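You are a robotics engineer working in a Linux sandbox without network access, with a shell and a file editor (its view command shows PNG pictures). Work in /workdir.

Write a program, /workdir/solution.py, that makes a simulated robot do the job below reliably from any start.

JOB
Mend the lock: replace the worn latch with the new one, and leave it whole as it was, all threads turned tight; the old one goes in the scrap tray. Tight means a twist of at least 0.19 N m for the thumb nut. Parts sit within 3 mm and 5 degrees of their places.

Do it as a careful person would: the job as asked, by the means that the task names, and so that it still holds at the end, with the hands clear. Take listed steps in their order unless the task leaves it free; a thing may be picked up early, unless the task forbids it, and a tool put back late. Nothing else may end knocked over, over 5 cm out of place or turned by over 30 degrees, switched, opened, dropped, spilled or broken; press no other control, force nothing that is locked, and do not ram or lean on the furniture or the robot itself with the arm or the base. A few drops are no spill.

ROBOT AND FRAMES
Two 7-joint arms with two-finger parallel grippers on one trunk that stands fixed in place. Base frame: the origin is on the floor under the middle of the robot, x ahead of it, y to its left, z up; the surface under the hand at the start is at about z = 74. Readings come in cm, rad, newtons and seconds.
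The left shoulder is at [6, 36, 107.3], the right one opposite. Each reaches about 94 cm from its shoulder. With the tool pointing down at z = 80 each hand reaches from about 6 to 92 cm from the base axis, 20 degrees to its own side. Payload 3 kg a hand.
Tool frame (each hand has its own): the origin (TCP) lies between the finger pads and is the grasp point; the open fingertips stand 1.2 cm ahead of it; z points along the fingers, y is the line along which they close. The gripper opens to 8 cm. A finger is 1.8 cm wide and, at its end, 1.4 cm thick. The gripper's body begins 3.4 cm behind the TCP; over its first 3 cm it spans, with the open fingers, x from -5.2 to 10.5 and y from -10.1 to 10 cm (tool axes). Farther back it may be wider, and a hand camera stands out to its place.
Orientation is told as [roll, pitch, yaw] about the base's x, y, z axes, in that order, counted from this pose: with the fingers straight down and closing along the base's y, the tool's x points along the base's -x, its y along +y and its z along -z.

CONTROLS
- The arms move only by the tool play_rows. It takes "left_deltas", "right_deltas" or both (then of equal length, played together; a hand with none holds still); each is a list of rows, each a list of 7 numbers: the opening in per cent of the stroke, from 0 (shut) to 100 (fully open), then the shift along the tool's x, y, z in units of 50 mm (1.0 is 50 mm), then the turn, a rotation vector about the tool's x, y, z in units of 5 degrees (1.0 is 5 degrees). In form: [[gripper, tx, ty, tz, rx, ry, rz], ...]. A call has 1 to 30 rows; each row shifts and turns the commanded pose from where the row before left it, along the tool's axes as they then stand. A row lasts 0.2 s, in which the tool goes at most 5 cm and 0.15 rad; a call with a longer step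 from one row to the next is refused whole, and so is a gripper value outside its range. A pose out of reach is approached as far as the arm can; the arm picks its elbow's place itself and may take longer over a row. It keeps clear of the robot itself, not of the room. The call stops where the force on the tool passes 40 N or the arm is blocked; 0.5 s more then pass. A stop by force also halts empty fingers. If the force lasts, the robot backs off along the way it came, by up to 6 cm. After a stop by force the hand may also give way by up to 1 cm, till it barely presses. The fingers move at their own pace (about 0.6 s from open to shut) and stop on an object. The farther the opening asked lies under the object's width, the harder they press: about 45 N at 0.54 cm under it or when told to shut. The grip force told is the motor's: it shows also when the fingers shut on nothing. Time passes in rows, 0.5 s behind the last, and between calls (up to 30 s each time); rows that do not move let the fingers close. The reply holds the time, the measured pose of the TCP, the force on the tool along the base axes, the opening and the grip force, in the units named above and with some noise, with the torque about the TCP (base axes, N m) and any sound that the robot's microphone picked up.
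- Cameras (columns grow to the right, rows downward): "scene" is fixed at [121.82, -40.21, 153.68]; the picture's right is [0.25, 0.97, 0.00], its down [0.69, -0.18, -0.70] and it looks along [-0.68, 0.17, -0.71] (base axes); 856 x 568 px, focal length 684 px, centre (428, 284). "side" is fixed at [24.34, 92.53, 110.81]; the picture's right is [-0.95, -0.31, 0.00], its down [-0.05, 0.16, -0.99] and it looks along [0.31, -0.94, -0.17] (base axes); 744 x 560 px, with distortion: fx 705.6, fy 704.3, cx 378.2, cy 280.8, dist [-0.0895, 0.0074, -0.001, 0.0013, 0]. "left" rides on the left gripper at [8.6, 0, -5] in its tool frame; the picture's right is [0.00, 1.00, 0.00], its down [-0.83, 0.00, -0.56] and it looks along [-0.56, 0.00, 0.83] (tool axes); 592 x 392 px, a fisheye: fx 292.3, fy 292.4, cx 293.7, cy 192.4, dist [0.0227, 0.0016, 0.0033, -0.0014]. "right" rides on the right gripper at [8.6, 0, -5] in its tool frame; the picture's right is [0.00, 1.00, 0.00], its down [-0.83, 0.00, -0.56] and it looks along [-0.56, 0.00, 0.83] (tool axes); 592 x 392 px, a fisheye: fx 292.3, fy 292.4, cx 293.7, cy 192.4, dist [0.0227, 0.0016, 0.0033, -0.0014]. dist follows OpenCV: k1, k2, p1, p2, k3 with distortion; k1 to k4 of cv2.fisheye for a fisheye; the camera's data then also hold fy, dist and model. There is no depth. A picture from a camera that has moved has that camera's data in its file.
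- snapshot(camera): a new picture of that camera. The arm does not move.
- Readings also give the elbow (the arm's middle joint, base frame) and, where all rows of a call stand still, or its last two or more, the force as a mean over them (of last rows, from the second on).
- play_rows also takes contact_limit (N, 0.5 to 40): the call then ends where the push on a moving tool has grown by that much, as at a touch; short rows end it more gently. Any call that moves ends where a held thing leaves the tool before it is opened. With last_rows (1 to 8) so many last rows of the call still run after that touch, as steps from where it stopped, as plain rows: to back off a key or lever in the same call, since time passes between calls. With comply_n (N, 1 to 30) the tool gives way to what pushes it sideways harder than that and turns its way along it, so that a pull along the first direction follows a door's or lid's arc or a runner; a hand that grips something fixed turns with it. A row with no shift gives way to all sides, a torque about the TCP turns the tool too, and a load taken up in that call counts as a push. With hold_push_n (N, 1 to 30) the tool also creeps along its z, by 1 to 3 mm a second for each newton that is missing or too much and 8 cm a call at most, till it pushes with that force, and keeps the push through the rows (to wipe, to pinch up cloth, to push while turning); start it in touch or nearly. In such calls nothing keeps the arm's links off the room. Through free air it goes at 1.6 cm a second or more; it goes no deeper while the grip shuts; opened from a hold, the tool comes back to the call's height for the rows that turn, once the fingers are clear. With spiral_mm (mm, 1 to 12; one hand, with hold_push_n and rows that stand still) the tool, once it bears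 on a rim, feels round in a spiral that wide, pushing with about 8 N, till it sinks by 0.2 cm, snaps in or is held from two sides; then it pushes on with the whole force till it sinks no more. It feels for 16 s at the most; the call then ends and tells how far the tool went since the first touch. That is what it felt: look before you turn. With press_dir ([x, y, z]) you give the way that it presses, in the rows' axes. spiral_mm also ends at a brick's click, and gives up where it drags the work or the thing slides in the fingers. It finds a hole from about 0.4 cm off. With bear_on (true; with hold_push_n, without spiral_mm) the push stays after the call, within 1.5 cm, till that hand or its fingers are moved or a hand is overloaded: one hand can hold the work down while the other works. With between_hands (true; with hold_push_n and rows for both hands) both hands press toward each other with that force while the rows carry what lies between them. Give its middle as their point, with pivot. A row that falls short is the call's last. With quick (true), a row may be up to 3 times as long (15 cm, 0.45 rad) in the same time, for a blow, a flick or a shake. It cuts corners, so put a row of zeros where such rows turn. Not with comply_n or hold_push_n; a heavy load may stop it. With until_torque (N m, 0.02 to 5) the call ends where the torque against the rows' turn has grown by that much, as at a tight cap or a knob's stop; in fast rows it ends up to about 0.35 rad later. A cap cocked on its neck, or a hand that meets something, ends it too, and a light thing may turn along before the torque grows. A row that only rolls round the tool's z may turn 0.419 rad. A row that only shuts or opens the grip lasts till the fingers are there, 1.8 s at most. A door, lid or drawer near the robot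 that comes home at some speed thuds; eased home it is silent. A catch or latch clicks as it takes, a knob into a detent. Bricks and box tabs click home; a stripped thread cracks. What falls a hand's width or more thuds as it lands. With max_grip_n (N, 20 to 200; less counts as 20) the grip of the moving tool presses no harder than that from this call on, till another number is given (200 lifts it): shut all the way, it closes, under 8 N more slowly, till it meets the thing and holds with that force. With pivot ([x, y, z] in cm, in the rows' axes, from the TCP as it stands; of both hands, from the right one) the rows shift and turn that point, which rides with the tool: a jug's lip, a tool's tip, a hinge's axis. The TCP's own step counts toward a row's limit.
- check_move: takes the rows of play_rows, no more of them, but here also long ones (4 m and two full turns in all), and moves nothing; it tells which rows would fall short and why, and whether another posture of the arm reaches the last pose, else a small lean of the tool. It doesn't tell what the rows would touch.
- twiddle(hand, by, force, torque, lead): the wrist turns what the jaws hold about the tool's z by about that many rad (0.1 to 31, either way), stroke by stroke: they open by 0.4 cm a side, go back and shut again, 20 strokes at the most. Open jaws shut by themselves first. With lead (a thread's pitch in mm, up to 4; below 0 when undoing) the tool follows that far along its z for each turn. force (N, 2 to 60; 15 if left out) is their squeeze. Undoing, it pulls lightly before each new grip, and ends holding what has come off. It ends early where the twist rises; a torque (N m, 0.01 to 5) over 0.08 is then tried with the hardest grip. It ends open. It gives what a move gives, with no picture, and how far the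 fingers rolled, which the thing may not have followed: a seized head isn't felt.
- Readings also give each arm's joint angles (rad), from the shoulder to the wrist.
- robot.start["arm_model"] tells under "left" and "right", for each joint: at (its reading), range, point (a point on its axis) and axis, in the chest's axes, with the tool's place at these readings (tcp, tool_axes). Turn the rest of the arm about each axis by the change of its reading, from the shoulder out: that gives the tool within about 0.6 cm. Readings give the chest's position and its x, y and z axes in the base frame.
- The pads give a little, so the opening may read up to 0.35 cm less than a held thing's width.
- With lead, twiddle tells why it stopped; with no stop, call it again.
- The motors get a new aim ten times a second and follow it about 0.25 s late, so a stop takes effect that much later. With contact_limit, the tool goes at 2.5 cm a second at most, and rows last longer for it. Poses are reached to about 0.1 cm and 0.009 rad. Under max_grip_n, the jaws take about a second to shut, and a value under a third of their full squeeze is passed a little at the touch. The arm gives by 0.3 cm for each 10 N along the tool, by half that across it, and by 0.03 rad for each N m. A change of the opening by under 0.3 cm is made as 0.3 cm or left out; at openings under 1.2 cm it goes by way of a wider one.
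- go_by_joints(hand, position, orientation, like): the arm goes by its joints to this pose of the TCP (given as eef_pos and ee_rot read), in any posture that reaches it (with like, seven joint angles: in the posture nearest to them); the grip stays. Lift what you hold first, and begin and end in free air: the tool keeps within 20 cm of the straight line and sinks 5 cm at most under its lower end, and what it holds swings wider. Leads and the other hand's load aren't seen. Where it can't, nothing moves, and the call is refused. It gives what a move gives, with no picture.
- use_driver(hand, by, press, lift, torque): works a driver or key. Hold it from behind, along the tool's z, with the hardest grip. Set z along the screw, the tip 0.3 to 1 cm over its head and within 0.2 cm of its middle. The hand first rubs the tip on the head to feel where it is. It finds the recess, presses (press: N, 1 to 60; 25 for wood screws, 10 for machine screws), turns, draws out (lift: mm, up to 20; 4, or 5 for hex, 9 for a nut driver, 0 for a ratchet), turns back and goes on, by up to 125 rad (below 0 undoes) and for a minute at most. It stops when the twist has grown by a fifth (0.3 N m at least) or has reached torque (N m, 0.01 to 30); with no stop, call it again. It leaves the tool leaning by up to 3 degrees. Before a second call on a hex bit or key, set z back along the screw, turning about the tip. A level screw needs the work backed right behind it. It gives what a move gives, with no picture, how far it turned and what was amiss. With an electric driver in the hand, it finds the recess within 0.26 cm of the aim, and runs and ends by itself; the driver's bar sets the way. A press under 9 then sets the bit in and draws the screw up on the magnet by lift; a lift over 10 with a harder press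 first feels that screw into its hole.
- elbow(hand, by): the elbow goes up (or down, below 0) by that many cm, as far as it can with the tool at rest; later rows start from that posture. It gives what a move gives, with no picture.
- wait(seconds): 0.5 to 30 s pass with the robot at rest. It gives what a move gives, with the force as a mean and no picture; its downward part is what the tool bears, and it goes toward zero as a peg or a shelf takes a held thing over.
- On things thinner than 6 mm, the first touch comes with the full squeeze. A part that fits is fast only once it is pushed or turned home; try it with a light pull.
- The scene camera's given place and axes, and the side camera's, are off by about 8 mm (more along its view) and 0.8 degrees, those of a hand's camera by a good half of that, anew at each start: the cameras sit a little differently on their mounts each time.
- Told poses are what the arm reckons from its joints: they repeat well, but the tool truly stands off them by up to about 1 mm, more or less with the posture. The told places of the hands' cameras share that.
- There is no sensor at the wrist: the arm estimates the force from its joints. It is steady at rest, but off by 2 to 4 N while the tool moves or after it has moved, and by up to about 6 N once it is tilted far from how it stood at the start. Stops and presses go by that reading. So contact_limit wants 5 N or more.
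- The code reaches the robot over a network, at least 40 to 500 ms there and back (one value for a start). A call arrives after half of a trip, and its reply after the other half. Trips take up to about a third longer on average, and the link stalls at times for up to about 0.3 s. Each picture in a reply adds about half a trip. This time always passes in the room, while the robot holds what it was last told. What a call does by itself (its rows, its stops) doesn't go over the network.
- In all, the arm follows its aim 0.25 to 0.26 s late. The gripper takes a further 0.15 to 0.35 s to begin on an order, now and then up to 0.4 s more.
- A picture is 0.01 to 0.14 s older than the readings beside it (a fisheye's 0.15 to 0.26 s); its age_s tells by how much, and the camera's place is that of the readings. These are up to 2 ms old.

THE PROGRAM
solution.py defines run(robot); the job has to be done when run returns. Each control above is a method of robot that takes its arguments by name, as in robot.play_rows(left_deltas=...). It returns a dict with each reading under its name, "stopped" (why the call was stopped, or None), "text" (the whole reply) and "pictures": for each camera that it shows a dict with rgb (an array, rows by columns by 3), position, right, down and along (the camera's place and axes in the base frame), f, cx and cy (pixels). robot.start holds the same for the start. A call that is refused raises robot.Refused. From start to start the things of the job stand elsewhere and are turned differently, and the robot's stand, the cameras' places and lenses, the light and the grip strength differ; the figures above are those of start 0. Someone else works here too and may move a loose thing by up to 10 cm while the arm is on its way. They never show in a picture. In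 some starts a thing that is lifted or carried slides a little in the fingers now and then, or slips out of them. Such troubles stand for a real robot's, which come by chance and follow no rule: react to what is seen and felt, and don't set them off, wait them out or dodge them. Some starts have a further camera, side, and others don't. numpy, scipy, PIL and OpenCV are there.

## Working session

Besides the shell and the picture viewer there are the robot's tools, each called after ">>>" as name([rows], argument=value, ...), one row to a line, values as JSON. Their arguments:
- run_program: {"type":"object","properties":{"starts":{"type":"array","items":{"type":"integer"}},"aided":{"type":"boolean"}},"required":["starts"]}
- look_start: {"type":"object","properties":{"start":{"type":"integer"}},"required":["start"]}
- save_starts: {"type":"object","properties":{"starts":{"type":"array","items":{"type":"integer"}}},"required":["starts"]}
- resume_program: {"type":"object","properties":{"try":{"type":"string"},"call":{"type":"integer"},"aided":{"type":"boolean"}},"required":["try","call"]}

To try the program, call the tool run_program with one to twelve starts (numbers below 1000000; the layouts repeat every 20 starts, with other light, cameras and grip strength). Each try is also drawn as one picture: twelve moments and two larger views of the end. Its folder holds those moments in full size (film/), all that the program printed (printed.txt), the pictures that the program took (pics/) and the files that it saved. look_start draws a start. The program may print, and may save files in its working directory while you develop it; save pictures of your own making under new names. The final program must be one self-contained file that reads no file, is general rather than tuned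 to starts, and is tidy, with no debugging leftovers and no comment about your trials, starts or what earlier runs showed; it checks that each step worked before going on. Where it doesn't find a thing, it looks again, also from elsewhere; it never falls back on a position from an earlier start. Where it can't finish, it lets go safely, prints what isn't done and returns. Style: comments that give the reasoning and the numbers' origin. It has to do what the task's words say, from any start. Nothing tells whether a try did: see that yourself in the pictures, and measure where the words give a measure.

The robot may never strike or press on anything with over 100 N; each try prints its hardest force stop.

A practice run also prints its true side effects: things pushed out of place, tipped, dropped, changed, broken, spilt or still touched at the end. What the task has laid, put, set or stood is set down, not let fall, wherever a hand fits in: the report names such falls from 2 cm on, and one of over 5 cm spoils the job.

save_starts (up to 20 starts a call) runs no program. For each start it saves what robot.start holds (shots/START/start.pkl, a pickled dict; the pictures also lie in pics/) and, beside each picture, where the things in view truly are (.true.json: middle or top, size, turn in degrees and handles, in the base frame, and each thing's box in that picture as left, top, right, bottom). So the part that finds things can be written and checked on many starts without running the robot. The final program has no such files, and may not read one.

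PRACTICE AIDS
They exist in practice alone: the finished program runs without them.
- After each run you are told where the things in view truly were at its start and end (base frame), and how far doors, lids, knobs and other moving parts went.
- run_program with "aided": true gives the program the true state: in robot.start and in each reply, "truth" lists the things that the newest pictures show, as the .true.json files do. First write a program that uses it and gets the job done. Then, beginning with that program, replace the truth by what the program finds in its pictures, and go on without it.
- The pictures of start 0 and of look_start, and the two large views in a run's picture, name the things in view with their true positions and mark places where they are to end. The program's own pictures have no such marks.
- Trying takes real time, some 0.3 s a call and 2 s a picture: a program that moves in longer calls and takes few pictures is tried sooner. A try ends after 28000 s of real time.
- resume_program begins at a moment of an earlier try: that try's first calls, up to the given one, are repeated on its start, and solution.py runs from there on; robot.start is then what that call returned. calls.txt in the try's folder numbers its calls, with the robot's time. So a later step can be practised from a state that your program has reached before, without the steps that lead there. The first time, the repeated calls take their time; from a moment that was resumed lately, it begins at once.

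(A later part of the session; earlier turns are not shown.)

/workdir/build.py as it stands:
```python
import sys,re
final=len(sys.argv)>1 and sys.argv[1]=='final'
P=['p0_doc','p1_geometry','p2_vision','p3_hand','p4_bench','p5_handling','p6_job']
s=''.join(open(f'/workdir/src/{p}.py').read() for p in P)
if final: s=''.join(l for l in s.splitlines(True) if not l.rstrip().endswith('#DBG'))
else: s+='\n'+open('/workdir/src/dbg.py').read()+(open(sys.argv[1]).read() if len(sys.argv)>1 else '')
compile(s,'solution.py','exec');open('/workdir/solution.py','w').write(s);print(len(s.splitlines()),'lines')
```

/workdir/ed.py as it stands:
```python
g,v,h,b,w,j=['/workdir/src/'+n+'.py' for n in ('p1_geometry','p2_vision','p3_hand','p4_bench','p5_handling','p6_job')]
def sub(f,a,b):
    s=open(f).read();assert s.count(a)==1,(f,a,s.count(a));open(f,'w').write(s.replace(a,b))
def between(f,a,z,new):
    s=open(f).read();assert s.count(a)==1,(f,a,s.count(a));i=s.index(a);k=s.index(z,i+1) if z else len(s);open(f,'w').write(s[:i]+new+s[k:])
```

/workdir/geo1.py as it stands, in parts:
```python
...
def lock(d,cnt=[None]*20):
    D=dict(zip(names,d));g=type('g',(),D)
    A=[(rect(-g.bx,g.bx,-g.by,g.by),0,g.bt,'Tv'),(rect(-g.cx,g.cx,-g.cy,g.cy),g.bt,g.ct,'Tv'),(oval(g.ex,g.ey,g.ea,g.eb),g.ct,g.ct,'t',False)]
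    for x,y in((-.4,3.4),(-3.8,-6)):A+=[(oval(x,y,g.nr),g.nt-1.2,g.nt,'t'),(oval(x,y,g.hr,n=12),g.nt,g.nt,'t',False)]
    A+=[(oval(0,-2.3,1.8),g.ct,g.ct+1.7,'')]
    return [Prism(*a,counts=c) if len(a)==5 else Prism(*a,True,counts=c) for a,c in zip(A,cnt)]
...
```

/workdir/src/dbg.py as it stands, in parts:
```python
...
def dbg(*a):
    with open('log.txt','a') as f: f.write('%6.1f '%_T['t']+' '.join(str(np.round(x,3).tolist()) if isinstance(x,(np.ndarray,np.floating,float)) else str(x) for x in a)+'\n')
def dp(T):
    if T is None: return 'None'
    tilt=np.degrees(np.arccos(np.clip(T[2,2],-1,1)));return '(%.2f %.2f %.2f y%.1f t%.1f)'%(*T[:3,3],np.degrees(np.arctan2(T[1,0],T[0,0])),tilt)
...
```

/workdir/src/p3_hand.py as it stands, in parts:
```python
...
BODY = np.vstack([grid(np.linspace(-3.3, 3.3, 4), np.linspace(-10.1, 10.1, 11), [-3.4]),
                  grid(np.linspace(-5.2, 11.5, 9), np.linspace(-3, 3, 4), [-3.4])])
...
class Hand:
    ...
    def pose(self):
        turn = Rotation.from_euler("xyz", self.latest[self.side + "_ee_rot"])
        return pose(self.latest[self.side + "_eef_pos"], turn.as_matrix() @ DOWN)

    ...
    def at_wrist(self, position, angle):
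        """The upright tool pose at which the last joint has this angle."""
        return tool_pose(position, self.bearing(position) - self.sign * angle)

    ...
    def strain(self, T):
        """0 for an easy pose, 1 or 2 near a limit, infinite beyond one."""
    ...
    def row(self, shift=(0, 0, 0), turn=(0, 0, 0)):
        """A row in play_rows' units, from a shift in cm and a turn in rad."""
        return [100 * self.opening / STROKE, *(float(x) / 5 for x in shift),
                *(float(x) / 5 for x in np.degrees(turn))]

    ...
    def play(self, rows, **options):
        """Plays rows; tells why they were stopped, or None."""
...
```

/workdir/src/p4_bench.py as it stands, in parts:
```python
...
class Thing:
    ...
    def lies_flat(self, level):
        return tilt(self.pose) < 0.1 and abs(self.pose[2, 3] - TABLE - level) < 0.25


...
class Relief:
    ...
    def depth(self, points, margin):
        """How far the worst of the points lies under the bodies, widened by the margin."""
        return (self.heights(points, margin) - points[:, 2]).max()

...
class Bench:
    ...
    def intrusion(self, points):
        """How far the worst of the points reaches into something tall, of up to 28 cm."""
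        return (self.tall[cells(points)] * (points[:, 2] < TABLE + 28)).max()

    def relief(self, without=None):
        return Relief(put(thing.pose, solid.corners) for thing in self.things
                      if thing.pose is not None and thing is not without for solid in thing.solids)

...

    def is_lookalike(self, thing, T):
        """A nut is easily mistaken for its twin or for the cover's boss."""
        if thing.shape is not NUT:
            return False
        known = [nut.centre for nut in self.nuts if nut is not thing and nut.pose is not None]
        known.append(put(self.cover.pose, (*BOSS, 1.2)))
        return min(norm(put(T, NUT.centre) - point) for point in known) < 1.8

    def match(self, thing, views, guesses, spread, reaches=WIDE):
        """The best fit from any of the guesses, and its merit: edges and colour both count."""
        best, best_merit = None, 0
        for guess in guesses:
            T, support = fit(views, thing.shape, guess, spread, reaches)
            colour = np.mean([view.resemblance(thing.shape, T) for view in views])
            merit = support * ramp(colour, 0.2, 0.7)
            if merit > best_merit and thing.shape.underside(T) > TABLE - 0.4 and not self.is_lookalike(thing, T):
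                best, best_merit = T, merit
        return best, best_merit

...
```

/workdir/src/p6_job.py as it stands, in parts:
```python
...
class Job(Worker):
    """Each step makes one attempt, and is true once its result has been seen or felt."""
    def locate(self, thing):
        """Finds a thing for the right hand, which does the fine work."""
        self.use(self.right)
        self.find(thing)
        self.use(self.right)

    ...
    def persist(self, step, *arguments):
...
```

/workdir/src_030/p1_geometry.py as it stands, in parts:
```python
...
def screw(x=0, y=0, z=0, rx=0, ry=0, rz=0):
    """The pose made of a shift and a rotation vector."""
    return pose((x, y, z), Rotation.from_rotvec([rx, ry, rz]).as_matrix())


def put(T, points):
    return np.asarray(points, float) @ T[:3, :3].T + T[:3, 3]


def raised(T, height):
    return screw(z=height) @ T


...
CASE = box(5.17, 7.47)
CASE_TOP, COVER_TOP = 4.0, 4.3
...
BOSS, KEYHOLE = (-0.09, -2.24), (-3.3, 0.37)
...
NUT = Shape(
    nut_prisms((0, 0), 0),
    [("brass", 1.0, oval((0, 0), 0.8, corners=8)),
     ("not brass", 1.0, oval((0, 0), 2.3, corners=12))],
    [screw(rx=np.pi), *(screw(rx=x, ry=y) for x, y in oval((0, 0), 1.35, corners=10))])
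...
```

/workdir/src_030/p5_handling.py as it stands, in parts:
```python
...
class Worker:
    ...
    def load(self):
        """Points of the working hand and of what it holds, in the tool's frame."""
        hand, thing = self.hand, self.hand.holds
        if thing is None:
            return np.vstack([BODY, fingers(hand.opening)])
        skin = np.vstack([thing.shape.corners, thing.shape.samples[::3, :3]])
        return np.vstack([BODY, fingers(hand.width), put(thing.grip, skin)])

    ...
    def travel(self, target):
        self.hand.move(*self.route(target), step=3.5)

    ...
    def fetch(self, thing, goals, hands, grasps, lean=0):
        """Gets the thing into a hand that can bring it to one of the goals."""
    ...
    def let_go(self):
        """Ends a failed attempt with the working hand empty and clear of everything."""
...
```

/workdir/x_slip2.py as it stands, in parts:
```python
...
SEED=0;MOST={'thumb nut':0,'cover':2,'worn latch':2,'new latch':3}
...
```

```bash
cd /workdir && cat > x_nut.py <<'E'

def _do(self):
    b=self.bench;R=np.random.default_rng(int(abs(sum(self.right.robot.start['right_eef_pos']))*1000)+SEED);nut=b.nuts[0]
    for s in [(self.look_over,),(self.take_nut_off,0)]: self.persist(*s)
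    res=[]
    def drop():
        self.locate(nut)
        if not nut.lies_flat(0): return True
        up=self.right.at_wrist(b.lock.pose[:3,3]+(0,0,6),0)
        self.fetch(nut,[up@inv(g) for g in nut.grasps],[self.right],nut.grasps);h=self.hand
        while True:
            u=R.random()
            x,y=(-R.uniform(5.3,8.8),R.uniform(-11,11)) if u<.6 else (R.uniform(-7,5),R.choice([-1,1])*R.uniform(7.6,12.3)) if u<.85 else (R.uniform(-5,4),R.uniform(-7,7))
            T=h.at_wrist(put(b.lock.pose,(x,y,1.5)),R.uniform(-2,1.2))@screw(ry=R.choice([0,0,R.uniform(-.4,.6)]))
            T=raised(T,b.relief(nut).depth(put(T,self.load()),1)+R.uniform(.8,3))
            if h.strain(T)<1.5 and b.intrusion(put(T,BODY))==0:break
        self.travel(T);nut.pose=h.pose@nut.grip;h.holds=None;h.opening=3.6
        d=R.normal(0,.4,2);h.play([h.row((*d,0))]*3);dbg('DROP',dp(nut.pose));self.let_go()
        return True
    for n in range(N):
        t0=_T['t']
        try:
            self.persist(drop);t0=_T['t'];self.persist(self.take_nut_off,0)
        except Stuck: res.append('STUCK');break
        res.append(int(_T['t']-t0));dbg('RECOVERED',res[-1])
    _print(res)
_print=print;print=lambda *a:None
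Job.do=_do;SEED=0;N=10
E
python3 build.py x_nut.py
```

```text
1817 lines
```

>>> run_program(starts=[161,162,163,172,173,174], aided=true)

```text
start 161: the program ran to its end; ended at 1611 s after 890 calls; force stops 0; side effects: none; picture: runs/033_start161/film.png
truly, at the start (base frame, cm): new latch middle [45.8, 6.9, 74.8], turned 163.0 degrees; lock cover middle [59.0, -11.0, 79.0], turned -90.0 degrees; thumb nut middle [58.6, -7.6, 79.2], turned -90.0 degrees; thumb nut middle [55.2, -17.0, 79.2], turned -90.0 degrees; worn latch middle [61.2, -7.8, 77.0], turned -90.0 degrees; lock scrap top [70.8, 11.3, 74.4], turned -102.0 degrees; scrap tray middle [70.8, 11.3, 75.5], turned -102.0 degrees; cover rest middle [62.0, -35.5, 74.6], turned -90.0 degrees; leaflet middle [90.9, -25.2, 87.3], turned -106.0 degrees
truly, at the end (base frame, cm): new latch middle [45.8, 6.9, 74.8], turned 163.0 degrees; lock cover middle [59.0, -11.0, 79.0], turned -90.0 degrees; thumb nut middle [49.4, -34.0, 74.9], turned 161.0 degrees; thumb nut middle [55.2, -17.0, 79.2], turned -90.0 degrees; worn latch middle [61.2, -7.8, 77.0], turned -90.0 degrees; lock scrap top [70.9, 11.3, 74.4], turned -102.0 degrees; cover rest middle [62.0, -35.5, 74.6], turned -90.0 degrees; leaflet middle [90.9, -25.2, 87.3], turned -106.0 degrees
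[143, 92, 126, 133, 17, 54, 256, 133, 57, 94]

start 162: the program ran to its end; ended at 1449 s after 742 calls; force stops 0; side effects: none; picture: runs/033_start162/film.png
truly, at the start (base frame, cm): new latch middle [45.7, 7.1, 74.8], turned -6.0 degrees; lock cover middle [59.0, -11.0, 79.0], turned -90.0 degrees; thumb nut middle [58.6, -7.6, 79.2], turned -90.0 degrees; thumb nut middle [55.2, -17.0, 79.2], turned -90.0 degrees; worn latch middle [61.2, -7.8, 77.0], turned -90.0 degrees; lock scrap top [72.6, 15.9, 74.4], turned -78.0 degrees; scrap tray middle [72.6, 15.9, 75.5], turned -78.0 degrees; cover rest middle [62.0, -35.5, 74.6], turned -90.0 degrees; leaflet middle [89.6, -19.8, 87.3], turned -107.0 degrees
truly, at the end (base frame, cm): new latch middle [45.7, 7.1, 74.8], turned -6.0 degrees; lock cover middle [59.0, -11.0, 79.0], turned -90.0 degrees; thumb nut middle [61.9, 5.0, 74.9], turned 179.0 degrees; thumb nut middle [55.2, -17.0, 79.2], turned -90.0 degrees; worn latch middle [61.2, -7.8, 77.0], turned -90.0 degrees; lock scrap top [72.6, 15.9, 74.4], turned -78.0 degrees; scrap tray middle [72.6, 15.9, 75.5], turned -78.0 degrees; leaflet middle [89.6, -19.8, 87.3], turned -107.0 degrees; cover rest middle [62.0, -35.5, 74.6], turned -90.0 degrees
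[58, 142, 50, 106, 61, 18, 112, 107, 98, 58]

start 163: the program ran to its end; ended at 6243 s after 2221 calls; force stops 0; side effects: none; picture: runs/033_start163/film.png
truly, at the start (base frame, cm): new latch middle [56.9, 18.5, 74.8], turned 91.0 degrees; lock cover middle [64.0, -6.0, 79.0], turned -90.0 degrees; thumb nut middle [63.6, -2.6, 79.2], turned -90.0 degrees; thumb nut middle [60.2, -12.0, 79.2], turned -90.0 degrees; worn latch middle [66.2, -2.8, 77.0], turned -90.0 degrees; lock scrap top [86.4, 13.3, 74.4], turned -88.0 degrees; cover rest middle [67.0, -30.5, 74.6], turned -90.0 degrees; leaflet middle [93.5, -25.7, 87.3], turned -84.0 degrees; scrap tray middle [86.4, 13.3, 75.5], turned -88.0 degrees
truly, at the end (base frame, cm): new latch middle [56.9, 18.5, 74.8], turned 91.0 degrees; lock cover middle [64.0, -6.0, 79.0], turned -90.0 degrees; thumb nut middle [7.7, 15.9, 5.9], turned 108.0 degrees; thumb nut middle [60.2, -12.0, 79.2], turned -90.0 degrees; worn latch middle [66.2, -2.8, 77.0], turned -90.0 degrees; lock scrap top [86.4, 13.3, 74.4], turned -88.0 degrees; cover rest middle [67.0, -30.5, 74.6], turned -90.0 degrees; scrap tray middle [86.4, 13.3, 75.5], turned -88.0 degrees; leaflet middle [93.5, -25.7, 87.3], turned -84.0 degrees
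truly, parts that move: red mailer tuck flap turns from 90 (shut) to 0 (open) degrees: -0 at the start, -0 to -0 on the way, -0 at the end
[125, 115, 114, 66, 121, 72, 'STUCK']

start 172: the program ran to its end; ended at 2555 s after 1215 calls; force stops 2, the hardest at 40 N; side effects: lock nut0 on the floor; picture: runs/033_start172/film.png
truly, at the start (base frame, cm): new latch middle [59.2, 13.3, 74.8], turned 56.0 degrees; lock cover middle [59.0, -16.0, 79.0], turned -90.0 degrees; thumb nut middle [58.6, -12.6, 79.2], turned -90.0 degrees; thumb nut middle [55.2, -22.0, 79.2], turned -90.0 degrees; worn latch middle [61.2, -12.8, 77.0], turned -90.0 degrees; lock scrap top [74.2, 8.9, 74.4], turned -124.0 degrees; cover rest middle [62.0, -40.5, 74.6], turned -90.0 degrees; scrap tray middle [74.2, 8.9, 75.5], turned -124.0 degrees
truly, at the end (base frame, cm): new latch middle [59.2, 13.3, 74.8], turned 56.0 degrees; lock cover middle [59.0, -16.0, 79.0], turned -90.0 degrees; thumb nut middle [-65.5, -54.6, 1.3], turned -2.0 degrees; thumb nut middle [55.2, -22.0, 79.2], turned -90.0 degrees; worn latch middle [61.2, -12.8, 77.0], turned -90.0 degrees; lock scrap top [74.2, 8.9, 74.4], turned -124.0 degrees; cover rest middle [62.0, -40.5, 74.6], turned -90.0 degrees; scrap tray middle [74.2, 8.9, 75.5], turned -124.0 degrees; leaflet middle [91.9, -30.8, 87.3], turned -84.0 degrees
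truly, parts that move: red mailer tuck flap turns from 90 (shut) to 0 (open) degrees: -0 at the start, -0 to -0 on the way, -0 at the end; red mailer left lid wing turns from 90 (shut) to 0 (open) degrees: 0 at the start, 0 to 0 on the way, 0 at the end
[58, 54, 17, 59, 152, 101, 39, 'STUCK']

start 173: the program ran to its end; ended at 2243 s after 1203 calls; force stops 0; side effects: none; picture: runs/033_start173/film.png
truly, at the start (base frame, cm): new latch middle [39.7, -4.3, 74.8], turned -129.0 degrees; lock cover middle [59.0, -11.0, 79.0], turned -90.0 degrees; thumb nut middle [58.6, -7.6, 79.2], turned -90.0 degrees; thumb nut middle [55.2, -17.0, 79.2], turned -90.0 degrees; worn latch middle [61.2, -7.8, 77.0], turned -90.0 degrees; lock scrap top [58.5, 17.9, 74.4], turned 109.0 degrees; cover rest middle [62.0, -35.5, 74.6], turned -90.0 degrees; scrap tray middle [58.5, 17.9, 75.5], turned 109.0 degrees; leaflet middle [91.9, -22.3, 87.3], turned -103.0 degrees
truly, at the end (base frame, cm): new latch middle [39.7, -4.3, 74.8], turned -129.0 degrees; lock cover middle [59.0, -11.0, 79.0], turned -90.0 degrees; thumb nut middle [47.0, 19.4, 74.9], turned 25.0 degrees; thumb nut middle [55.2, -17.0, 79.2], turned -90.0 degrees; worn latch middle [61.2, -7.8, 77.0], turned -90.0 degrees; lock scrap top [58.5, 17.9, 74.4], turned 109.0 degrees; scrap tray middle [58.5, 17.9, 75.5], turned 109.0 degrees
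[141, 315, 97, 185, 211, 49, 99, 135, 104, 102]

start 174: the program ran to its end; ended at 1766 s after 918 calls; force stops 1, the hardest at 40 N; side effects: none; picture: runs/033_start174/film.png
truly, at the start (base frame, cm): new latch middle [46.4, 5.9, 74.8], turned -18.0 degrees; lock cover middle [69.0, -11.0, 79.0], turned -90.0 degrees; thumb nut middle [68.6, -7.6, 79.2], turned -90.0 degrees; thumb nut middle [65.2, -17.0, 79.2], turned -90.0 degrees; worn latch middle [71.2, -7.8, 77.0], turned -90.0 degrees; lock scrap top [75.5, 23.5, 74.4], turned 121.0 degrees; cover rest middle [72.0, -35.5, 74.6], turned -90.0 degrees; scrap tray middle [75.5, 23.5, 75.5], turned 121.0 degrees; leaflet middle [90.8, -26.0, 87.3], turned -87.0 degrees
truly, at the end (base frame, cm): new latch middle [39.7, -0.6, 74.8], turned -5.0 degrees; lock cover middle [69.0, -11.0, 79.0], turned -90.0 degrees; thumb nut middle [46.3, -6.9, 74.9], turned 103.0 degrees; thumb nut middle [65.2, -17.0, 79.2], turned -90.0 degrees; worn latch middle [71.2, -7.8, 77.0], turned -90.0 degrees; lock scrap top [75.5, 23.5, 74.4], turned 121.0 degrees; cover rest middle [72.0, -36.2, 74.6], turned -89.0 degrees; scrap tray middle [75.5, 23.5, 75.5], turned 121.0 degrees
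[61, 61, 193, 131, 147, 270, 64, 61, 62, 111]
```

```bash
cd /workdir && for s in 163 172; do echo == $s; n=$(grep -n DROP runs/033_start$s/log.txt | tail -1 | cut -d: -f1); sed -n "$((n-3)),$((n+110))p" runs/033_start$s/log.txt | grep -E 'DROP|stand up|TROUBLE|LOOK|STOP|plan|drag' | sed -E 's/new l\[[^]]*\] y\S+ t\S+ ?//; s/(lock |worn |scrap|cover)\[[^]]*\] y\S+ t\S+ ?//g' | cut -c1-230 | head -24; done; grep -B6 -A3 'passed 40\|40 N' runs/033_start172/log.txt runs/033_start174/log.txt | cut -c1-260 | head -60
```

```text
== 163
1153.3 DROP (58.36 -6.24 80.77 y-18.6 t2.6)
1160.5   #533 LOOK 100 thumb[7.7, 15.9, 5.9] y198.0 t90 thumb[60.2, -12.0, 79.2] y0.0 t0 
1165.1   #535 LOOK 101 thumb[7.7, 15.9, 5.9] y198.0 t90 thumb[60.2, -12.0, 79.2] y0.0 t0 
1172.6   #537 LOOK 102 thumb[7.7, 15.9, 5.9] y198.0 t90 thumb[60.2, -12.0, 79.2] y0.0 t0 
1177.0   #539 LOOK 103 thumb[7.7, 15.9, 5.9] y198.0 t90 thumb[60.2, -12.0, 79.2] y0.0 t0 
1181.6   #541 LOOK 104 thumb[7.7, 15.9, 5.9] y198.0 t90 thumb[60.2, -12.0, 79.2] y0.0 t0 
1190.2   #543 LOOK 105 thumb[7.7, 15.9, 5.9] y198.0 t90 thumb[60.2, -12.0, 79.2] y0.0 t0 
1194.8   #545 LOOK 106 thumb[7.7, 15.9, 5.9] y198.0 t90 thumb[60.2, -12.0, 79.2] y0.0 t0 
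1203.2   #547 LOOK 107 thumb[7.7, 15.9, 5.9] y198.0 t90 thumb[60.2, -12.0, 79.2] y0.0 t0 
1207.8   #549 LOOK 108 thumb[7.7, 15.9, 5.9] y198.0 t90 thumb[60.2, -12.0, 79.2] y0.0 t0 
1215.9   #551 LOOK 109 thumb[7.7, 15.9, 5.9] y198.0 t90 thumb[60.2, -12.0, 79.2] y0.0 t0 
1221.9   #553 LOOK 110 thumb[7.7, 15.9, 5.9] y198.0 t90 thumb[60.2, -12.0, 79.2] y0.0 t0 
1226.5   #555 LOOK 111 thumb[7.7, 15.9, 5.9] y198.0 t90 thumb[60.2, -12.0, 79.2] y0.0 t0 
1235.3   #557 LOOK 112 thumb[7.7, 15.9, 5.9] y198.0 t90 thumb[60.2, -12.0, 79.2] y0.0 t0 
1239.9   #559 LOOK 113 thumb[7.7, 15.9, 5.9] y198.0 t90 thumb[60.2, -12.0, 79.2] y0.0 t0 
1248.0   #561 LOOK 114 thumb[7.7, 15.9, 5.9] y198.0 t90 thumb[60.2, -12.0, 79.2] y0.0 t0 
1252.6   #563 LOOK 115 thumb[7.7, 15.9, 5.9] y198.0 t90 thumb[60.2, -12.0, 79.2] y0.0 t0 
1261.2   #565 LOOK 116 thumb[7.7, 15.9, 5.9] y198.0 t90 thumb[60.2, -12.0, 79.2] y0.0 t0 
1265.8   #567 LOOK 117 thumb[7.7, 15.9, 5.9] y198.0 t90 thumb[60.2, -12.0, 79.2] y0.0 t0 
1274.2   #569 LOOK 118 thumb[7.7, 15.9, 5.9] y198.0 t90 thumb[60.2, -12.0, 79.2] y0.0 t0 
1279.7   #571 LOOK 119 thumb[7.7, 15.9, 5.9] y198.0 t90 thumb[60.2, -12.0, 79.2] y0.0 t0 
1284.2   #573 LOOK 120 thumb[7.7, 15.9, 5.9] y198.0 t90 thumb[60.2, -12.0, 79.2] y0.0 t0 
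1292.1   #575 LOOK 121 thumb[7.7, 15.9, 5.9] y198.0 t90 thumb[60.2, -12.0, 79.2] y0.0 t0 
1296.7   #577 LOOK 122 thumb[7.7, 15.9, 5.9] y198.0 t90 thumb[60.2, -12.0, 79.2] y0.0 t0 
== 172
 967.2 DROP (51.70 -20.93 80.83 y114.2 t28.0)
 975.2   #535 LOOK 107 thumb[-65.5, -54.6, 1.3] y88.0 t90 thumb[55.2, -22.0, 79.2] y0.0 t0 
 978.9   #537 LOOK 108 thumb[-65.5, -54.6, 1.3] y88.0 t90 thumb[55.2, -22.0, 79.2] y0.0 t0 
 985.5   #539 LOOK 109 thumb[-65.5, -54.6, 1.3] y88.0 t90 thumb[55.2, -22.0, 79.2] y0.0 t0 
 988.8   #541 LOOK 110 thumb[-65.5, -54.6, 1.3] y88.0 t90 thumb[55.2, -22.0, 79.2] y0.0 t0 
 992.5   #543 LOOK 111 thumb[-65.5, -54.6, 1.3] y88.0 t90 thumb[55.2, -22.0, 79.2] y0.0 t0 
 999.8   #545 LOOK 112 thumb[-65.5, -54.6, 1.3] y88.0 t90 thumb[55.2, -22.0, 79.2] y0.0 t0 
1003.5   #547 LOOK 113 thumb[-65.5, -54.6, 1.3] y88.0 t90 thumb[55.2, -22.0, 79.2] y0.0 t0 
1010.9   #549 LOOK 114 thumb[-65.5, -54.6, 1.3] y88.0 t90 thumb[55.2, -22.0, 79.2] y0.0 t0 
1014.6   #551 LOOK 115 thumb[-65.5, -54.6, 1.3] y88.0 t90 thumb[55.2, -22.0, 79.2] y0.0 t0 
1021.3   #553 LOOK 116 thumb[-65.5, -54.6, 1.3] y88.0 t90 thumb[55.2, -22.0, 79.2] y0.0 t0 
1026.3   #555 LOOK 117 thumb[-65.5, -54.6, 1.3] y88.0 t90 thumb[55.2, -22.0, 79.2] y0.0 t0 
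1030.0   #557 LOOK 118 thumb[-65.5, -54.6, 1.3] y88.0 t90 thumb[55.2, -22.0, 79.2] y0.0 t0 
1037.6   #559 LOOK 119 thumb[-65.5, -54.6, 1.3] y88.0 t90 thumb[55.2, -22.0, 79.2] y0.0 t0 
1041.3   #561 LOOK 120 thumb[-65.5, -54.6, 1.3] y88.0 t90 thumb[55.2, -22.0, 79.2] y0.0 t0 
1048.8   #563 LOOK 121 thumb[-65.5, -54.6, 1.3] y88.0 t90 thumb[55.2, -22.0, 79.2] y0.0 t0 
1052.5   #565 LOOK 122 thumb[-65.5, -54.6, 1.3] y88.0 t90 thumb[55.2, -22.0, 79.2] y0.0 t0 
1060.2   #567 LOOK 123 thumb[-65.5, -54.6, 1.3] y88.0 t90 thumb[55.2, -22.0, 79.2] y0.0 t0 
1064.2   #569 LOOK 124 thumb[-65.5, -54.6, 1.3] y88.0 t90 thumb[55.2, -22.0, 79.2] y0.0 t0 
1067.9   #571 LOOK 125 thumb[-65.5, -54.6, 1.3] y88.0 t90 thumb[55.2, -22.0, 79.2] y0.0 t0 
1075.3   #573 LOOK 126 thumb[-65.5, -54.6, 1.3] y88.0 t90 thumb[55.2, -22.0, 79.2] y0.0 t0 
1079.0   #575 LOOK 127 thumb[-65.5, -54.6, 1.3] y88.0 t90 thumb[55.2, -22.0, 79.2] y0.0 t0 
1086.8   #577 LOOK 128 thumb[-65.5, -54.6, 1.3] y88.0 t90 thumb[55.2, -22.0, 79.2] y0.0 t0 
1090.6   #579 LOOK 129 thumb[-65.5, -54.6, 1.3] y88.0 t90 thumb[55.2, -22.0, 79.2] y0.0 t0 
runs/033_start172/log.txt-1420.4 stand up (59.86 -19.15 75.08 y0.3 t6.8) 15.785 (43.95 -21.86 74.10 y68.4 t6.8) right [59.751, -19.25, 76.729] askew 0.118 -0.835 [0.0, 0.0] [0.0, 0.0]
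runs/033_start172/log.txt-1422.0   #713 r 1  [39.97, -49.99, 105.96] [-0.002, -0.002, -0.005] F [0.9, -0.9, -1.3] tz 0.06 w 7.94 0.1 el 127.8 j 2.18 0.286  
runs/033_start172/log.txt-1426.5   #714 r 19  [59.55, -19.11, 83.8] [-0.002, 0.004, -0.831] F [0.2, -1.1, -0.1] tz -0.01 w 7.94 0.1 el 129.82 j 0.841 1.621  
runs/033_start172/log.txt-1426.5   #715 LOOK 182 new l[59.2, 13.3, 74.8] y146.0 t0 lock [59.0, -16.0, 79.0] y0.0 t0 thumb[-65.5, -54.6, 1.3] y88.0 t90 thumb[55.2, -22.0, 79.2] y0.0 t0 worn [61.2, -12.8, 77.0] y0.0 t0 cover[62.0, -40.5, 74.6] y0.0 t0 scrap[74.2
runs/033_start172/log.txt-1426.5    recognise thumb nut (60.16 -19.11 75.08 y0.1 t6.8) 0.343
runs/033_start172/log.txt-1428.2   #716 r 1  [59.64, -19.13, 83.78] [-0.002, 0.004, -0.83] F [0.1, -1.0, -0.1] tz 0.03 w 3.34 0.0 el 129.7 j 0.841 1.62  
runs/033_start172/log.txt:1429.7   #717 r 3  [59.88, -19.07, 79.51] [0.002, -0.004, -0.838] F [2.8, -1.1, 2.5] tz -0.01 w 3.34 0.3 el 127.39 j 0.733 1.677 STOP stopped in row 3 (right hand): the force on the tool passed its limit at 40 N (the readings are from
runs/033_start172/log.txt:1429.7 TROUBLE the right hand did not get where it was sent (stopped in row 3 (right hand): the force on the tool passed its limit at 40 N (the readings are from after the stop); the commanded pose is now the measured one)
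runs/033_start172/log.txt:1430.9   #718 r 1  [59.87, -19.06, 79.52] [0.002, -0.004, -0.838] F [2.6, -0.1, 1.2] tz 0.0 w 4.03 0.1 el 127.39 j 0.733 1.677  stops so far: 1, the hardest at 40 N
runs/033_start172/log.txt:1432.8   #719 r 6  [59.86, -19.01, 82.98] [0.002, -0.004, -0.838] F [1.4, -1.4, -1.6] tz -0.15 w 4.03 0.1 el 129.49 j 0.796 1.63  stops so far: 1, the hardest at 40 N
runs/033_start172/log.txt:1434.0   #720 r 1  [59.86, -19.0, 82.97] [0.002, -0.004, -0.838] F [1.3, -1.4, -1.6] tz -0.13 w 8.02 0.0 el 129.4 j 0.796 1.63  stops so far: 1, the hardest at 40 N
runs/033_start172/log.txt:1436.3   #721 r 8  [59.64, -19.06, 86.99] [0.0, 0.0, -0.302] F [1.2, 0.5, -0.8] tz -0.07 w 8.02 0.1 el 130.5 j 0.979 1.098  stops so far: 1, the hardest at 40 N
runs/033_start172/log.txt-1436.3   #722 LOOK 183 new l[59.2, 13.3, 74.8] y146.0 t0 lock [59.0, -16.0, 79.0] y0.0 t0 thumb[-65.5, -54.6, 1.3] y88.0 t90 thumb[55.2, -22.0, 79.2] y0.0 t0 worn [61.2, -12.8, 77.0] y0.0 t0 cover[62.0, -40.5, 74.6] y0.0 t0 scrap[74.2
runs/033_start172/log.txt:1440.0   #723 r 14  [59.82, -19.63, 86.99] [0.002, 0.004, 1.004] F [0.5, 0.3, -0.5] tz -0.03 w 8.02 0.0 el 127.39 j 1.145 -0.101  stops so far: 1, the hardest at 40 N
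runs/033_start172/log.txt-1440.0   #724 LOOK 184 new l[59.2, 13.3, 74.8] y146.0 t0 lock [59.0, -16.0, 79.0] y0.0 t0 thumb[-65.5, -54.6, 1.3] y88.0 t90 thumb[55.2, -22.0, 79.2] y0.0 t0 worn [61.2, -12.8, 77.0] y0.0 t0 cover[62.0, -40.5, 74.6] y0.0 t0 scrap[74.2
runs/033_start172/log.txt-1440.0    expected thumb nut (59.03 -19.96 76.19 y-20.8 t67.6) 0.255
runs/033_start172/log.txt-1440.0    searched thumb nut (58.95 -16.81 75.81 y21.7 t78.9) 0.497
runs/033_start172/log.txt:1446.4   #725 r 10  [52.46, -21.55, 100.0] [0.0, -0.002, 0.305] F [0.9, -2.2, -1.2] tz -0.02 w 8.02 0.0 el 135.9 j 1.768 0.429  stops so far: 1, the hardest at 40 N
runs/033_start172/log.txt-1446.4   #726 LOOK 185 new l[59.2, 13.3, 74.8] y146.0 t0 lock [59.0, -16.0, 79.0] y0.0 t0 thumb[-65.5, -54.6, 1.3] y88.0 t90 thumb[55.2, -22.0, 79.2] y0.0 t0 worn [61.2, -12.8, 77.0] y0.0 t0 cover[62.0, -40.5, 74.6] y0.0 t0
runs/033_start172/log.txt:1449.7   #727 r 10  [56.76, -21.18, 85.87] [0.002, 0.004, -0.321] F [0.1, -1.3, -1.4] tz 0.04 w 8.02 0.0 el 132.1 j 0.963 1.089  stops so far: 1, the hardest at 40 N
runs/033_start172/log.txt-1449.7   #728 LOOK 186 new l[59.2, 13.3, 74.8] y146.0 t0 lock [59.0, -16.0, 79.0] y0.0 t0 thumb[-65.5, -54.6, 1.3] y88.0 t90 thumb[55.2, -22.0, 79.2] y0.0 t0 worn [61.2, -12.8, 77.0] y0.0 t0 cover[62.0, -40.5, 74.6] y0.0 t0 scrap[74.2
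runs/033_start172/log.txt:1453.4   #729 r 14  [57.06, -21.87, 85.87] [-0.001, 0.0, 0.972] F [-0.2, -0.7, -0.7] tz 0.06 w 8.02 0.1 el 129.22 j 1.133 -0.084  stops so far: 1, the hardest at 40 N
runs/033_start172/log.txt-1453.4   #730 LOOK 187 new l[59.2, 13.3, 74.8] y146.0 t0 lock [59.0, -16.0, 79.0] y0.0 t0 thumb[-65.5, -54.6, 1.3] y88.0 t90 thumb[55.2, -22.0, 79.2] y0.0 t0 worn [61.2, -12.8, 77.0] y0.0 t0 cover[62.0, -40.5, 74.6] y0.0 t0 scrap[74.2
runs/033_start172/log.txt-1453.4    expected thumb nut (56.65 -20.95 74.87 y26.1 t76.2) 0.059
runs/033_start172/log.txt-1453.4    searched thumb nut (61.18 -17.04 76.63 y-46.5 t80.6) 0.437
runs/033_start172/log.txt:1460.3   #731 r 13  [60.35, -17.99, 85.86] [-0.002, 0.004, -0.285] F [0.6, -1.1, 0.0] tz -0.02 w 8.02 0.1 el 129.91 j 0.901 1.08  stops so far: 1, the hardest at 40 N
runs/033_start172/log.txt-1460.3   #732 LOOK 188 new l[59.2, 13.3, 74.8] y146.0 t0 lock [59.0, -16.0, 79.0] y0.0 t0 thumb[-65.5, -54.6, 1.3] y88.0 t90 thumb[55.2, -22.0, 79.2] y0.0 t0 worn [61.2, -12.8, 77.0] y0.0 t0 cover[62.0, -40.5, 74.6] y0.0 t0 scrap[74.2
runs/033_start172/log.txt:1464.0   #733 r 14  [60.6, -18.58, 85.86] [-0.005, 0.0, 1.018] F [0.1, -0.5, -1.0] tz 0.0 w 8.02 0.1 el 126.8 j 1.089 -0.105  stops so far: 1, the hardest at 40 N
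runs/033_start172/log.txt-1464.0   #734 LOOK 189 new l[59.2, 13.3, 74.8] y146.0 t0 lock [59.0, -16.0, 79.0] y0.0 t0 thumb[-65.5, -54.6, 1.3] y88.0 t90 thumb[55.2, -22.0, 79.2] y0.0 t0 worn [61.2, -12.8, 77.0] y0.0 t0 cover[62.0, -40.5, 74.6] y0.0 t0 scrap[74.2
runs/033_start172/log.txt-1464.0    expected thumb nut (60.08 -17.38 74.86 y24.0 t69.4) 0.34
runs/033_start172/log.txt-1464.0    searched thumb nut (59.58 -16.55 76.50 y2.5 t84.0) 0.49
runs/033_start172/log.txt:1471.3   #735 r 13  [56.57, -14.64, 85.92] [0.0, 0.0, -0.208] F [2.2, -1.5, -0.7] tz -0.06 w 8.02 0.0 el 130.92 j 0.958 1.107  stops so far: 1, the hardest at 40 N
runs/033_start172/log.txt-1471.3   #736 LOOK 190 new l[59.2, 13.3, 74.8] y146.0 t0 lock [59.0, -16.0, 79.0] y0.0 t0 thumb[-65.5, -54.6, 1.3] y88.0 t90 thumb[55.2, -22.0, 79.2] y0.0 t0 worn [61.2, -12.8, 77.0] y0.0 t0 cover[62.0, -40.5, 74.6] y0.0 t0 scrap[74.2
runs/033_start172/log.txt:1475.0   #737 r 14  [56.78, -15.15, 85.96] [-0.002, -0.003, 1.094] F [0.8, -1.8, -1.4] tz 0.03 w 8.02 0.1 el 127.89 j 1.126 -0.086  stops so far: 1, the hardest at 40 N
runs/033_start172/log.txt-1475.0   #738 LOOK 191 new l[59.2, 13.3, 74.8] y146.0 t0 lock [59.0, -16.0, 79.0] y0.0 t0 thumb[-65.5, -54.6, 1.3] y88.0 t90 thumb[55.2, -22.0, 79.2] y0.0 t0 worn [61.2, -12.8, 77.0] y0.0 t0 cover[62.0, -40.5, 74.6] y0.0 t0 scrap[74.2
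runs/033_start172/log.txt-1475.0    expected thumb nut (57.34 -15.31 75.39 y24.6 t71.9) 0.08
runs/033_start172/log.txt-1475.0    searched thumb nut (60.16 -17.50 75.86 y37.2 t76.6) 0.45
runs/033_start172/log.txt:1481.5   #739 r 11  [62.05, -26.95, 99.96] [0.002, -0.004, 1.803] F [1.3, 1.7, -1.6] tz 0.02 w 8.02 0.1 el 129.4 j 1.497 -1.086  stops so far: 1, the hardest at 40 N
runs/033_start172/log.txt-1481.5   #740 LOOK 192 new l[59.2, 13.3, 74.8] y146.0 t0 lock [59.0, -16.0, 79.0] y0.0 t0 thumb[-65.5, -54.6, 1.3] y88.0 t90 thumb[55.2, -22.0, 79.2] y0.0 t0 worn [61.2, -12.8, 77.0] y0.0 t0 cover[62.0, -40.5, 74.6] y0.0 t0
runs/033_start172/log.txt:1486.4   #741 r 19  [53.0, -19.37, 85.93] [0.002, 0.0, -0.267] F [0.9, -0.6, 0.3] tz -0.06 w 8.02 0.1 el 133.61 j 1.018 1.087  stops so far: 1, the hardest at 40 N
runs/033_start172/log.txt-1486.4   #742 LOOK 193 new l[59.2, 13.3, 74.8] y146.0 t0 lock [59.0, -16.0, 79.0] y0.0 t0 thumb[-65.5, -54.6, 1.3] y88.0 t90 thumb[55.2, -22.0, 79.2] y0.0 t0 worn [61.2, -12.8, 77.0] y0.0 t0 cover[62.0, -40.5, 74.6] y0.0 t0 scrap[74.2
runs/033_start172/log.txt:1490.1   #743 r 14  [53.14, -19.93, 85.87] [-0.004, 0.003, 1.035] F [-0.1, -1.3, -1.0] tz -0.01 w 8.02 0.0 el 130.7 j 1.183 -0.073  stops so far: 1, the hardest at 40 N
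runs/033_start172/log.txt-1490.1   #744 LOOK 194 new l[59.2, 13.3, 74.8] y146.0 t0 lock [59.0, -16.0, 79.0] y0.0 t0 thumb[-65.5, -54.6, 1.3] y88.0 t90 thumb[55.2, -22.0, 79.2] y0.0 t0 worn [61.2, -12.8, 77.0] y0.0 t0 cover[62.0, -40.5, 74.6] y0.0 t0 scrap[74.2
runs/033_start172/log.txt-1490.1    expected thumb nut None 0
runs/033_start172/log.txt-1490.1    searched thumb nut (60.40 -16.83 77.37 y-32.1 t79.4) 0.437
runs/033_start172/log.txt:1497.2   #745 r 14  [57.95, -15.55, 85.92] [0.0, -0.002, -0.229] F [-0.1, 0.2, -1.4] tz 0.0 w 8.02 0.0 el 130.82 j 0.916 1.084  stops so far: 1, the hardest at 40 N
runs/033_start172/log.txt-1497.2   #746 LOOK 195 new l[59.2, 13.3, 74.8] y146.0 t0 lock [59.0, -16.0, 79.0] y0.0 t0 thumb[-65.5, -54.6, 1.3] y88.0 t90 thumb[55.2, -22.0, 79.2] y0.0 t0 worn [61.2, -12.8, 77.0] y0.0 t0 cover[62.0, -40.5, 74.6] y0.0 t0 scrap[74.2
runs/033_start172/log.txt:1500.9   #747 r 14  [58.2, -16.06, 85.9] [0.002, 0.002, 1.072] F [-0.8, -1.7, -0.5] tz 0.06 w 8.02 0.1 el 127.5 j 1.107 -0.099  stops so far: 1, the hardest at 40 N
runs/033_start172/log.txt-1500.9   #748 LOOK 196 new l[59.2, 13.3, 74.8] y146.0 t0 lock [59.0, -16.0, 79.0] y0.0 t0 thumb[-65.5, -54.6, 1.3] y88.0 t90 thumb[55.2, -22.0, 79.2] y0.0 t0 worn [61.2, -12.8, 77.0] y0.0 t0 cover[62.0, -40.5, 74.6] y0.0 t0 scrap[74.2
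runs/033_start172/log.txt-1500.9    expected thumb nut (57.97 -15.81 74.77 y-51.8 t80.7) 0.193
runs/033_start172/log.txt-1500.9    searched thumb nut (60.51 -18.70 74.67 y8.9 t73.3) 0.438
runs/033_start172/log.txt:1508.2   #749 r 14  [57.32, -15.73, 85.9] [0.003, 0.003, -0.232] F [0.5, -1.6, -2.0] tz -0.02 w 8.02 0.0 el 130.9 j 0.935 1.091  stops so far: 1, the hardest at 40 N
runs/033_start172/log.txt-1508.2   #750 LOOK 197 new l[59.2, 13.3, 74.8] y146.0 t0 lock [59.0, -16.0, 79.0] y0.0 t0 thumb[-65.5, -54.6, 1.3] y88.0 t90 thumb[55.2, -22.0, 79.2] y0.0 t0 worn [61.2, -12.8, 77.0] y0.0 t0 cover[62.0, -40.5, 74.6] y0.0 t0 scrap[74.2
runs/033_start172/log.txt:1511.9   #751 r 14  [57.58, -16.3, 85.87] [0.002, 0.001, 1.068] F [-0.2, -0.3, 0.5] tz 0.03 w 8.02 0.1 el 127.89 j 1.112 -0.094  stops so far: 1, the hardest at 40 N
runs/033_start172/log.txt-1511.9   #752 LOOK 198 new l[59.2, 13.3, 74.8] y146.0 t0 lock [59.0, -16.0, 79.0] y0.0 t0 thumb[-65.5, -54.6, 1.3] y88.0 t90 thumb[55.2, -22.0, 79.2] y0.0 t0 worn [61.2, -12.8, 77.0] y0.0 t0 cover[62.0, -40.5, 74.6] y0.0 t0 scrap[74.2
runs/033_start172/log.txt-1511.9    expected thumb nut (58.68 -15.67 74.91 y-40.2 t77.0) 0.221
runs/033_start172/log.txt-1511.9    searched thumb nut (60.26 -18.62 77.49 y43.7 t132.1) 0.47
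runs/033_start172/log.txt:1519.1   #753 r 14  [39.94, -18.0, 105.99] [0.004, 0.0, 0.002] F [1.3, -0.6, -1.1] tz -0.14 w 8.02 0.1 el 134.62 j 2.321 0.946  stops so far: 1, the hardest at 40 N
runs/033_start172/log.txt-1519.1   #754 LOOK 199 new l[59.2, 13.3, 74.8] y146.0 t0 lock [59.0, -16.0, 79.0] y0.0 t0 thumb[-65.5, -54.6, 1.3] y88.0 t90 thumb[55.2, -22.0, 79.2] y0.0 t0 worn [61.2, -12.8, 77.0] y0.0 t0 cover[62.0, -40.5, 74.6] y0.0 t0
runs/033_start172/log.txt:1523.1   #755 r 14  [57.49, -15.3, 85.85] [-0.008, -0.004, -0.223] F [0.4, -2.0, 0.3] tz -0.11 w 8.02 0.0 el 131.59 j 0.853 1.051  stops so far: 1, the hardest at 40 N
```

```bash
cd /workdir && python3 - <<'E'
from ed import *
between(b,'    def is_lookalike','    def match',
'''    def is_lookalike(self, thing, T):
        """A nut is easily mistaken for its twin or for the cover's boss, which at a wrong
        depth seems to lie inside the lock."""
        if thing.shape is not NUT:
            return False
        centre = put(T, NUT.centre)
        known = [nut.centre for nut in self.nuts if nut is not thing and nut.pose is not None]
        known.append(put(self.cover.pose, (*BOSS, 1.2)))
        inside = (abs(put(inv(self.lock.pose), centre)) < (*CASE[2], COVER_TOP)).all()
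        return inside or min(norm(centre - point) for point in known) < 1.8

''')
E
F='s/new l\[[^]]*\] y\S+ t\S+ ?//; s/(lock |worn |scrap)\[[^]]*\] y\S+ t\S+ ?//g'
n=$(grep -n 'passed its limit' runs/033_start174/log.txt | head -1 | cut -d: -f1); sed -n "$((n-14)),$((n+3))p" runs/033_start174/log.txt | sed -E "$F" | cut -c1-200; for s in 161 162 173 174; do grep -h TROUBLE runs/033_start$s/log.txt | cut -c8-70; done | sort | uniq -c; for s in 163 172; do n=$(grep -n DROP runs/033_start$s/log.txt | tail -1 | cut -d: -f1); head -$n runs/033_start$s/log.txt | grep TROUBLE| cut -c8-70; done | sort | uniq -c;  grep -c ' drag ' runs/033*/log.txt
```

```text
1082.9   #573 r 1  [69.94, -12.57, 83.23] [0.0, -0.419, -1.053] F [1.3, 1.4, 1.6] tz 0.11 w 7.99 0.0 el 124.49 j 0.461 2.072  
1085.9   #574 r 11  [69.61, -12.77, 86.9] [-0.002, 0.0, -0.256] F [1.9, 1.0, 0.6] tz -0.02 w 7.99 0.1 el 124.39 j 0.792 0.998  
1085.9   #575 LOOK 105 thumb[53.0, 3.9, 75.3] y214.0 t90 thumb[65.2, -17.0, 79.2] y0.0 t0 cover[72.0, -36.2, 74.6] y1.0 t0 
1089.9   #576 r 14  [68.85, -13.26, 86.74] [0.002, 0.004, 1.042] F [0.5, 0.7, 0.0] tz -0.01 w 7.99 0.2 el 122.49 j 0.977 -0.208  
1089.9   #577 LOOK 106 thumb[53.0, 3.9, 75.3] y214.0 t90 thumb[65.2, -17.0, 79.2] y0.0 t0 cover[72.0, -36.2, 74.6] y1.0 t0 
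1089.9    expected thumb nut (70.56 -13.68 75.41 y21.8 t79.9) 0.52
1089.9    searched thumb nut (70.06 -13.50 74.70 y4.4 t72.8) 0.532
1089.9    flat (69.60 -12.88 74.00 y0.4 t0.0) 0.438
1089.9 stand up (70.06 -13.50 74.70 y4.4 t72.8) 29.543 (58.85 -31.87 74.82 y-27.6 t62.3) right [70.063, -12.463, 75.458] askew 0.827 0.608 [0.0, 0.0] [0.039, -0.418]
1096.0   #578 r 1  [68.85, -13.27, 86.74] [0.002, 0.004, 1.04] F [0.6, 0.7, -0.2] tz -0.03 w 7.99 0.0 el 122.49 j 0.977 -0.208  
1098.4   #579 r 8  [70.06, -12.41, 82.51] [0.0, -0.003, 0.615] F [2.1, 2.0, 0.7] tz 0.09 w 7.99 0.1 el 120.59 j 0.846 0.199  
1098.4   #580 LOOK 107 thumb[53.0, 3.9, 75.3] y214.0 t90 thumb[65.2, -17.0, 79.2] y0.0 t0 cover[72.0, -36.2, 74.6] y1.0 t0 
1098.4    recognise thumb nut (69.91 -13.52 74.70 y0.7 t72.8) 0.39
1100.3   #581 r 1  [70.06, -12.41, 82.51] [0.0, -0.003, 0.615] F [2.0, 2.1, 0.9] tz 0.09 w 3.29 0.1 el 120.59 j 0.846 0.199  
1101.7   #582 r 3  [70.02, -12.4, 79.58] [0.0, -0.002, 0.568] F [0.4, 1.6, 0.9] tz 0.08 w 3.29 0.1 el 119.02 j 0.817 0.258 STOP stopped in row 3 (right hand): the force on the tool passed its limit at
1101.7 TROUBLE the right hand did not get where it was sent (stopped in row 3 (right hand): the force on the tool passed its limit at 40 N (the readings are from after the stop); the commanded pose is
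1103.1   #583 r 1  [70.01, -12.4, 79.58] [0.0, -0.002, 0.568] F [0.4, 1.4, 0.0] tz 0.13 w 3.98 0.0 el 119.02 j 0.817 0.258  stops so far: 1, the hardest at 40 N
1105.0   #584 r 6  [70.07, -12.39, 83.0] [0.0, -0.002, 0.568] F [1.8, 1.4, 0.2] tz -0.03 w 3.98 0.1 el 120.9 j 0.848 0.243  stops so far: 1, the hardest at 40 N
      2 TROUBLE in let_go the right hand did not get where it was sent 
     12 TROUBLE the right hand did not get where it was sent (None)
      2 TROUBLE the right hand did not get where it was sent (stopped i
     10 TROUBLE the thumb nut gave the fingers no hold
      2 TROUBLE the thumb nut is no longer where it was
     11 TROUBLE the thumb nut slipped out of the fingers
      1 TROUBLE the thumb nut is no longer where it was
      3 TROUBLE the thumb nut slipped out of the fingers
runs/033_start161/log.txt:0
runs/033_start162/log.txt:0
runs/033_start163/log.txt:0
runs/033_start172/log.txt:0
runs/033_start173/log.txt:1
runs/033_start174/log.txt:0
```

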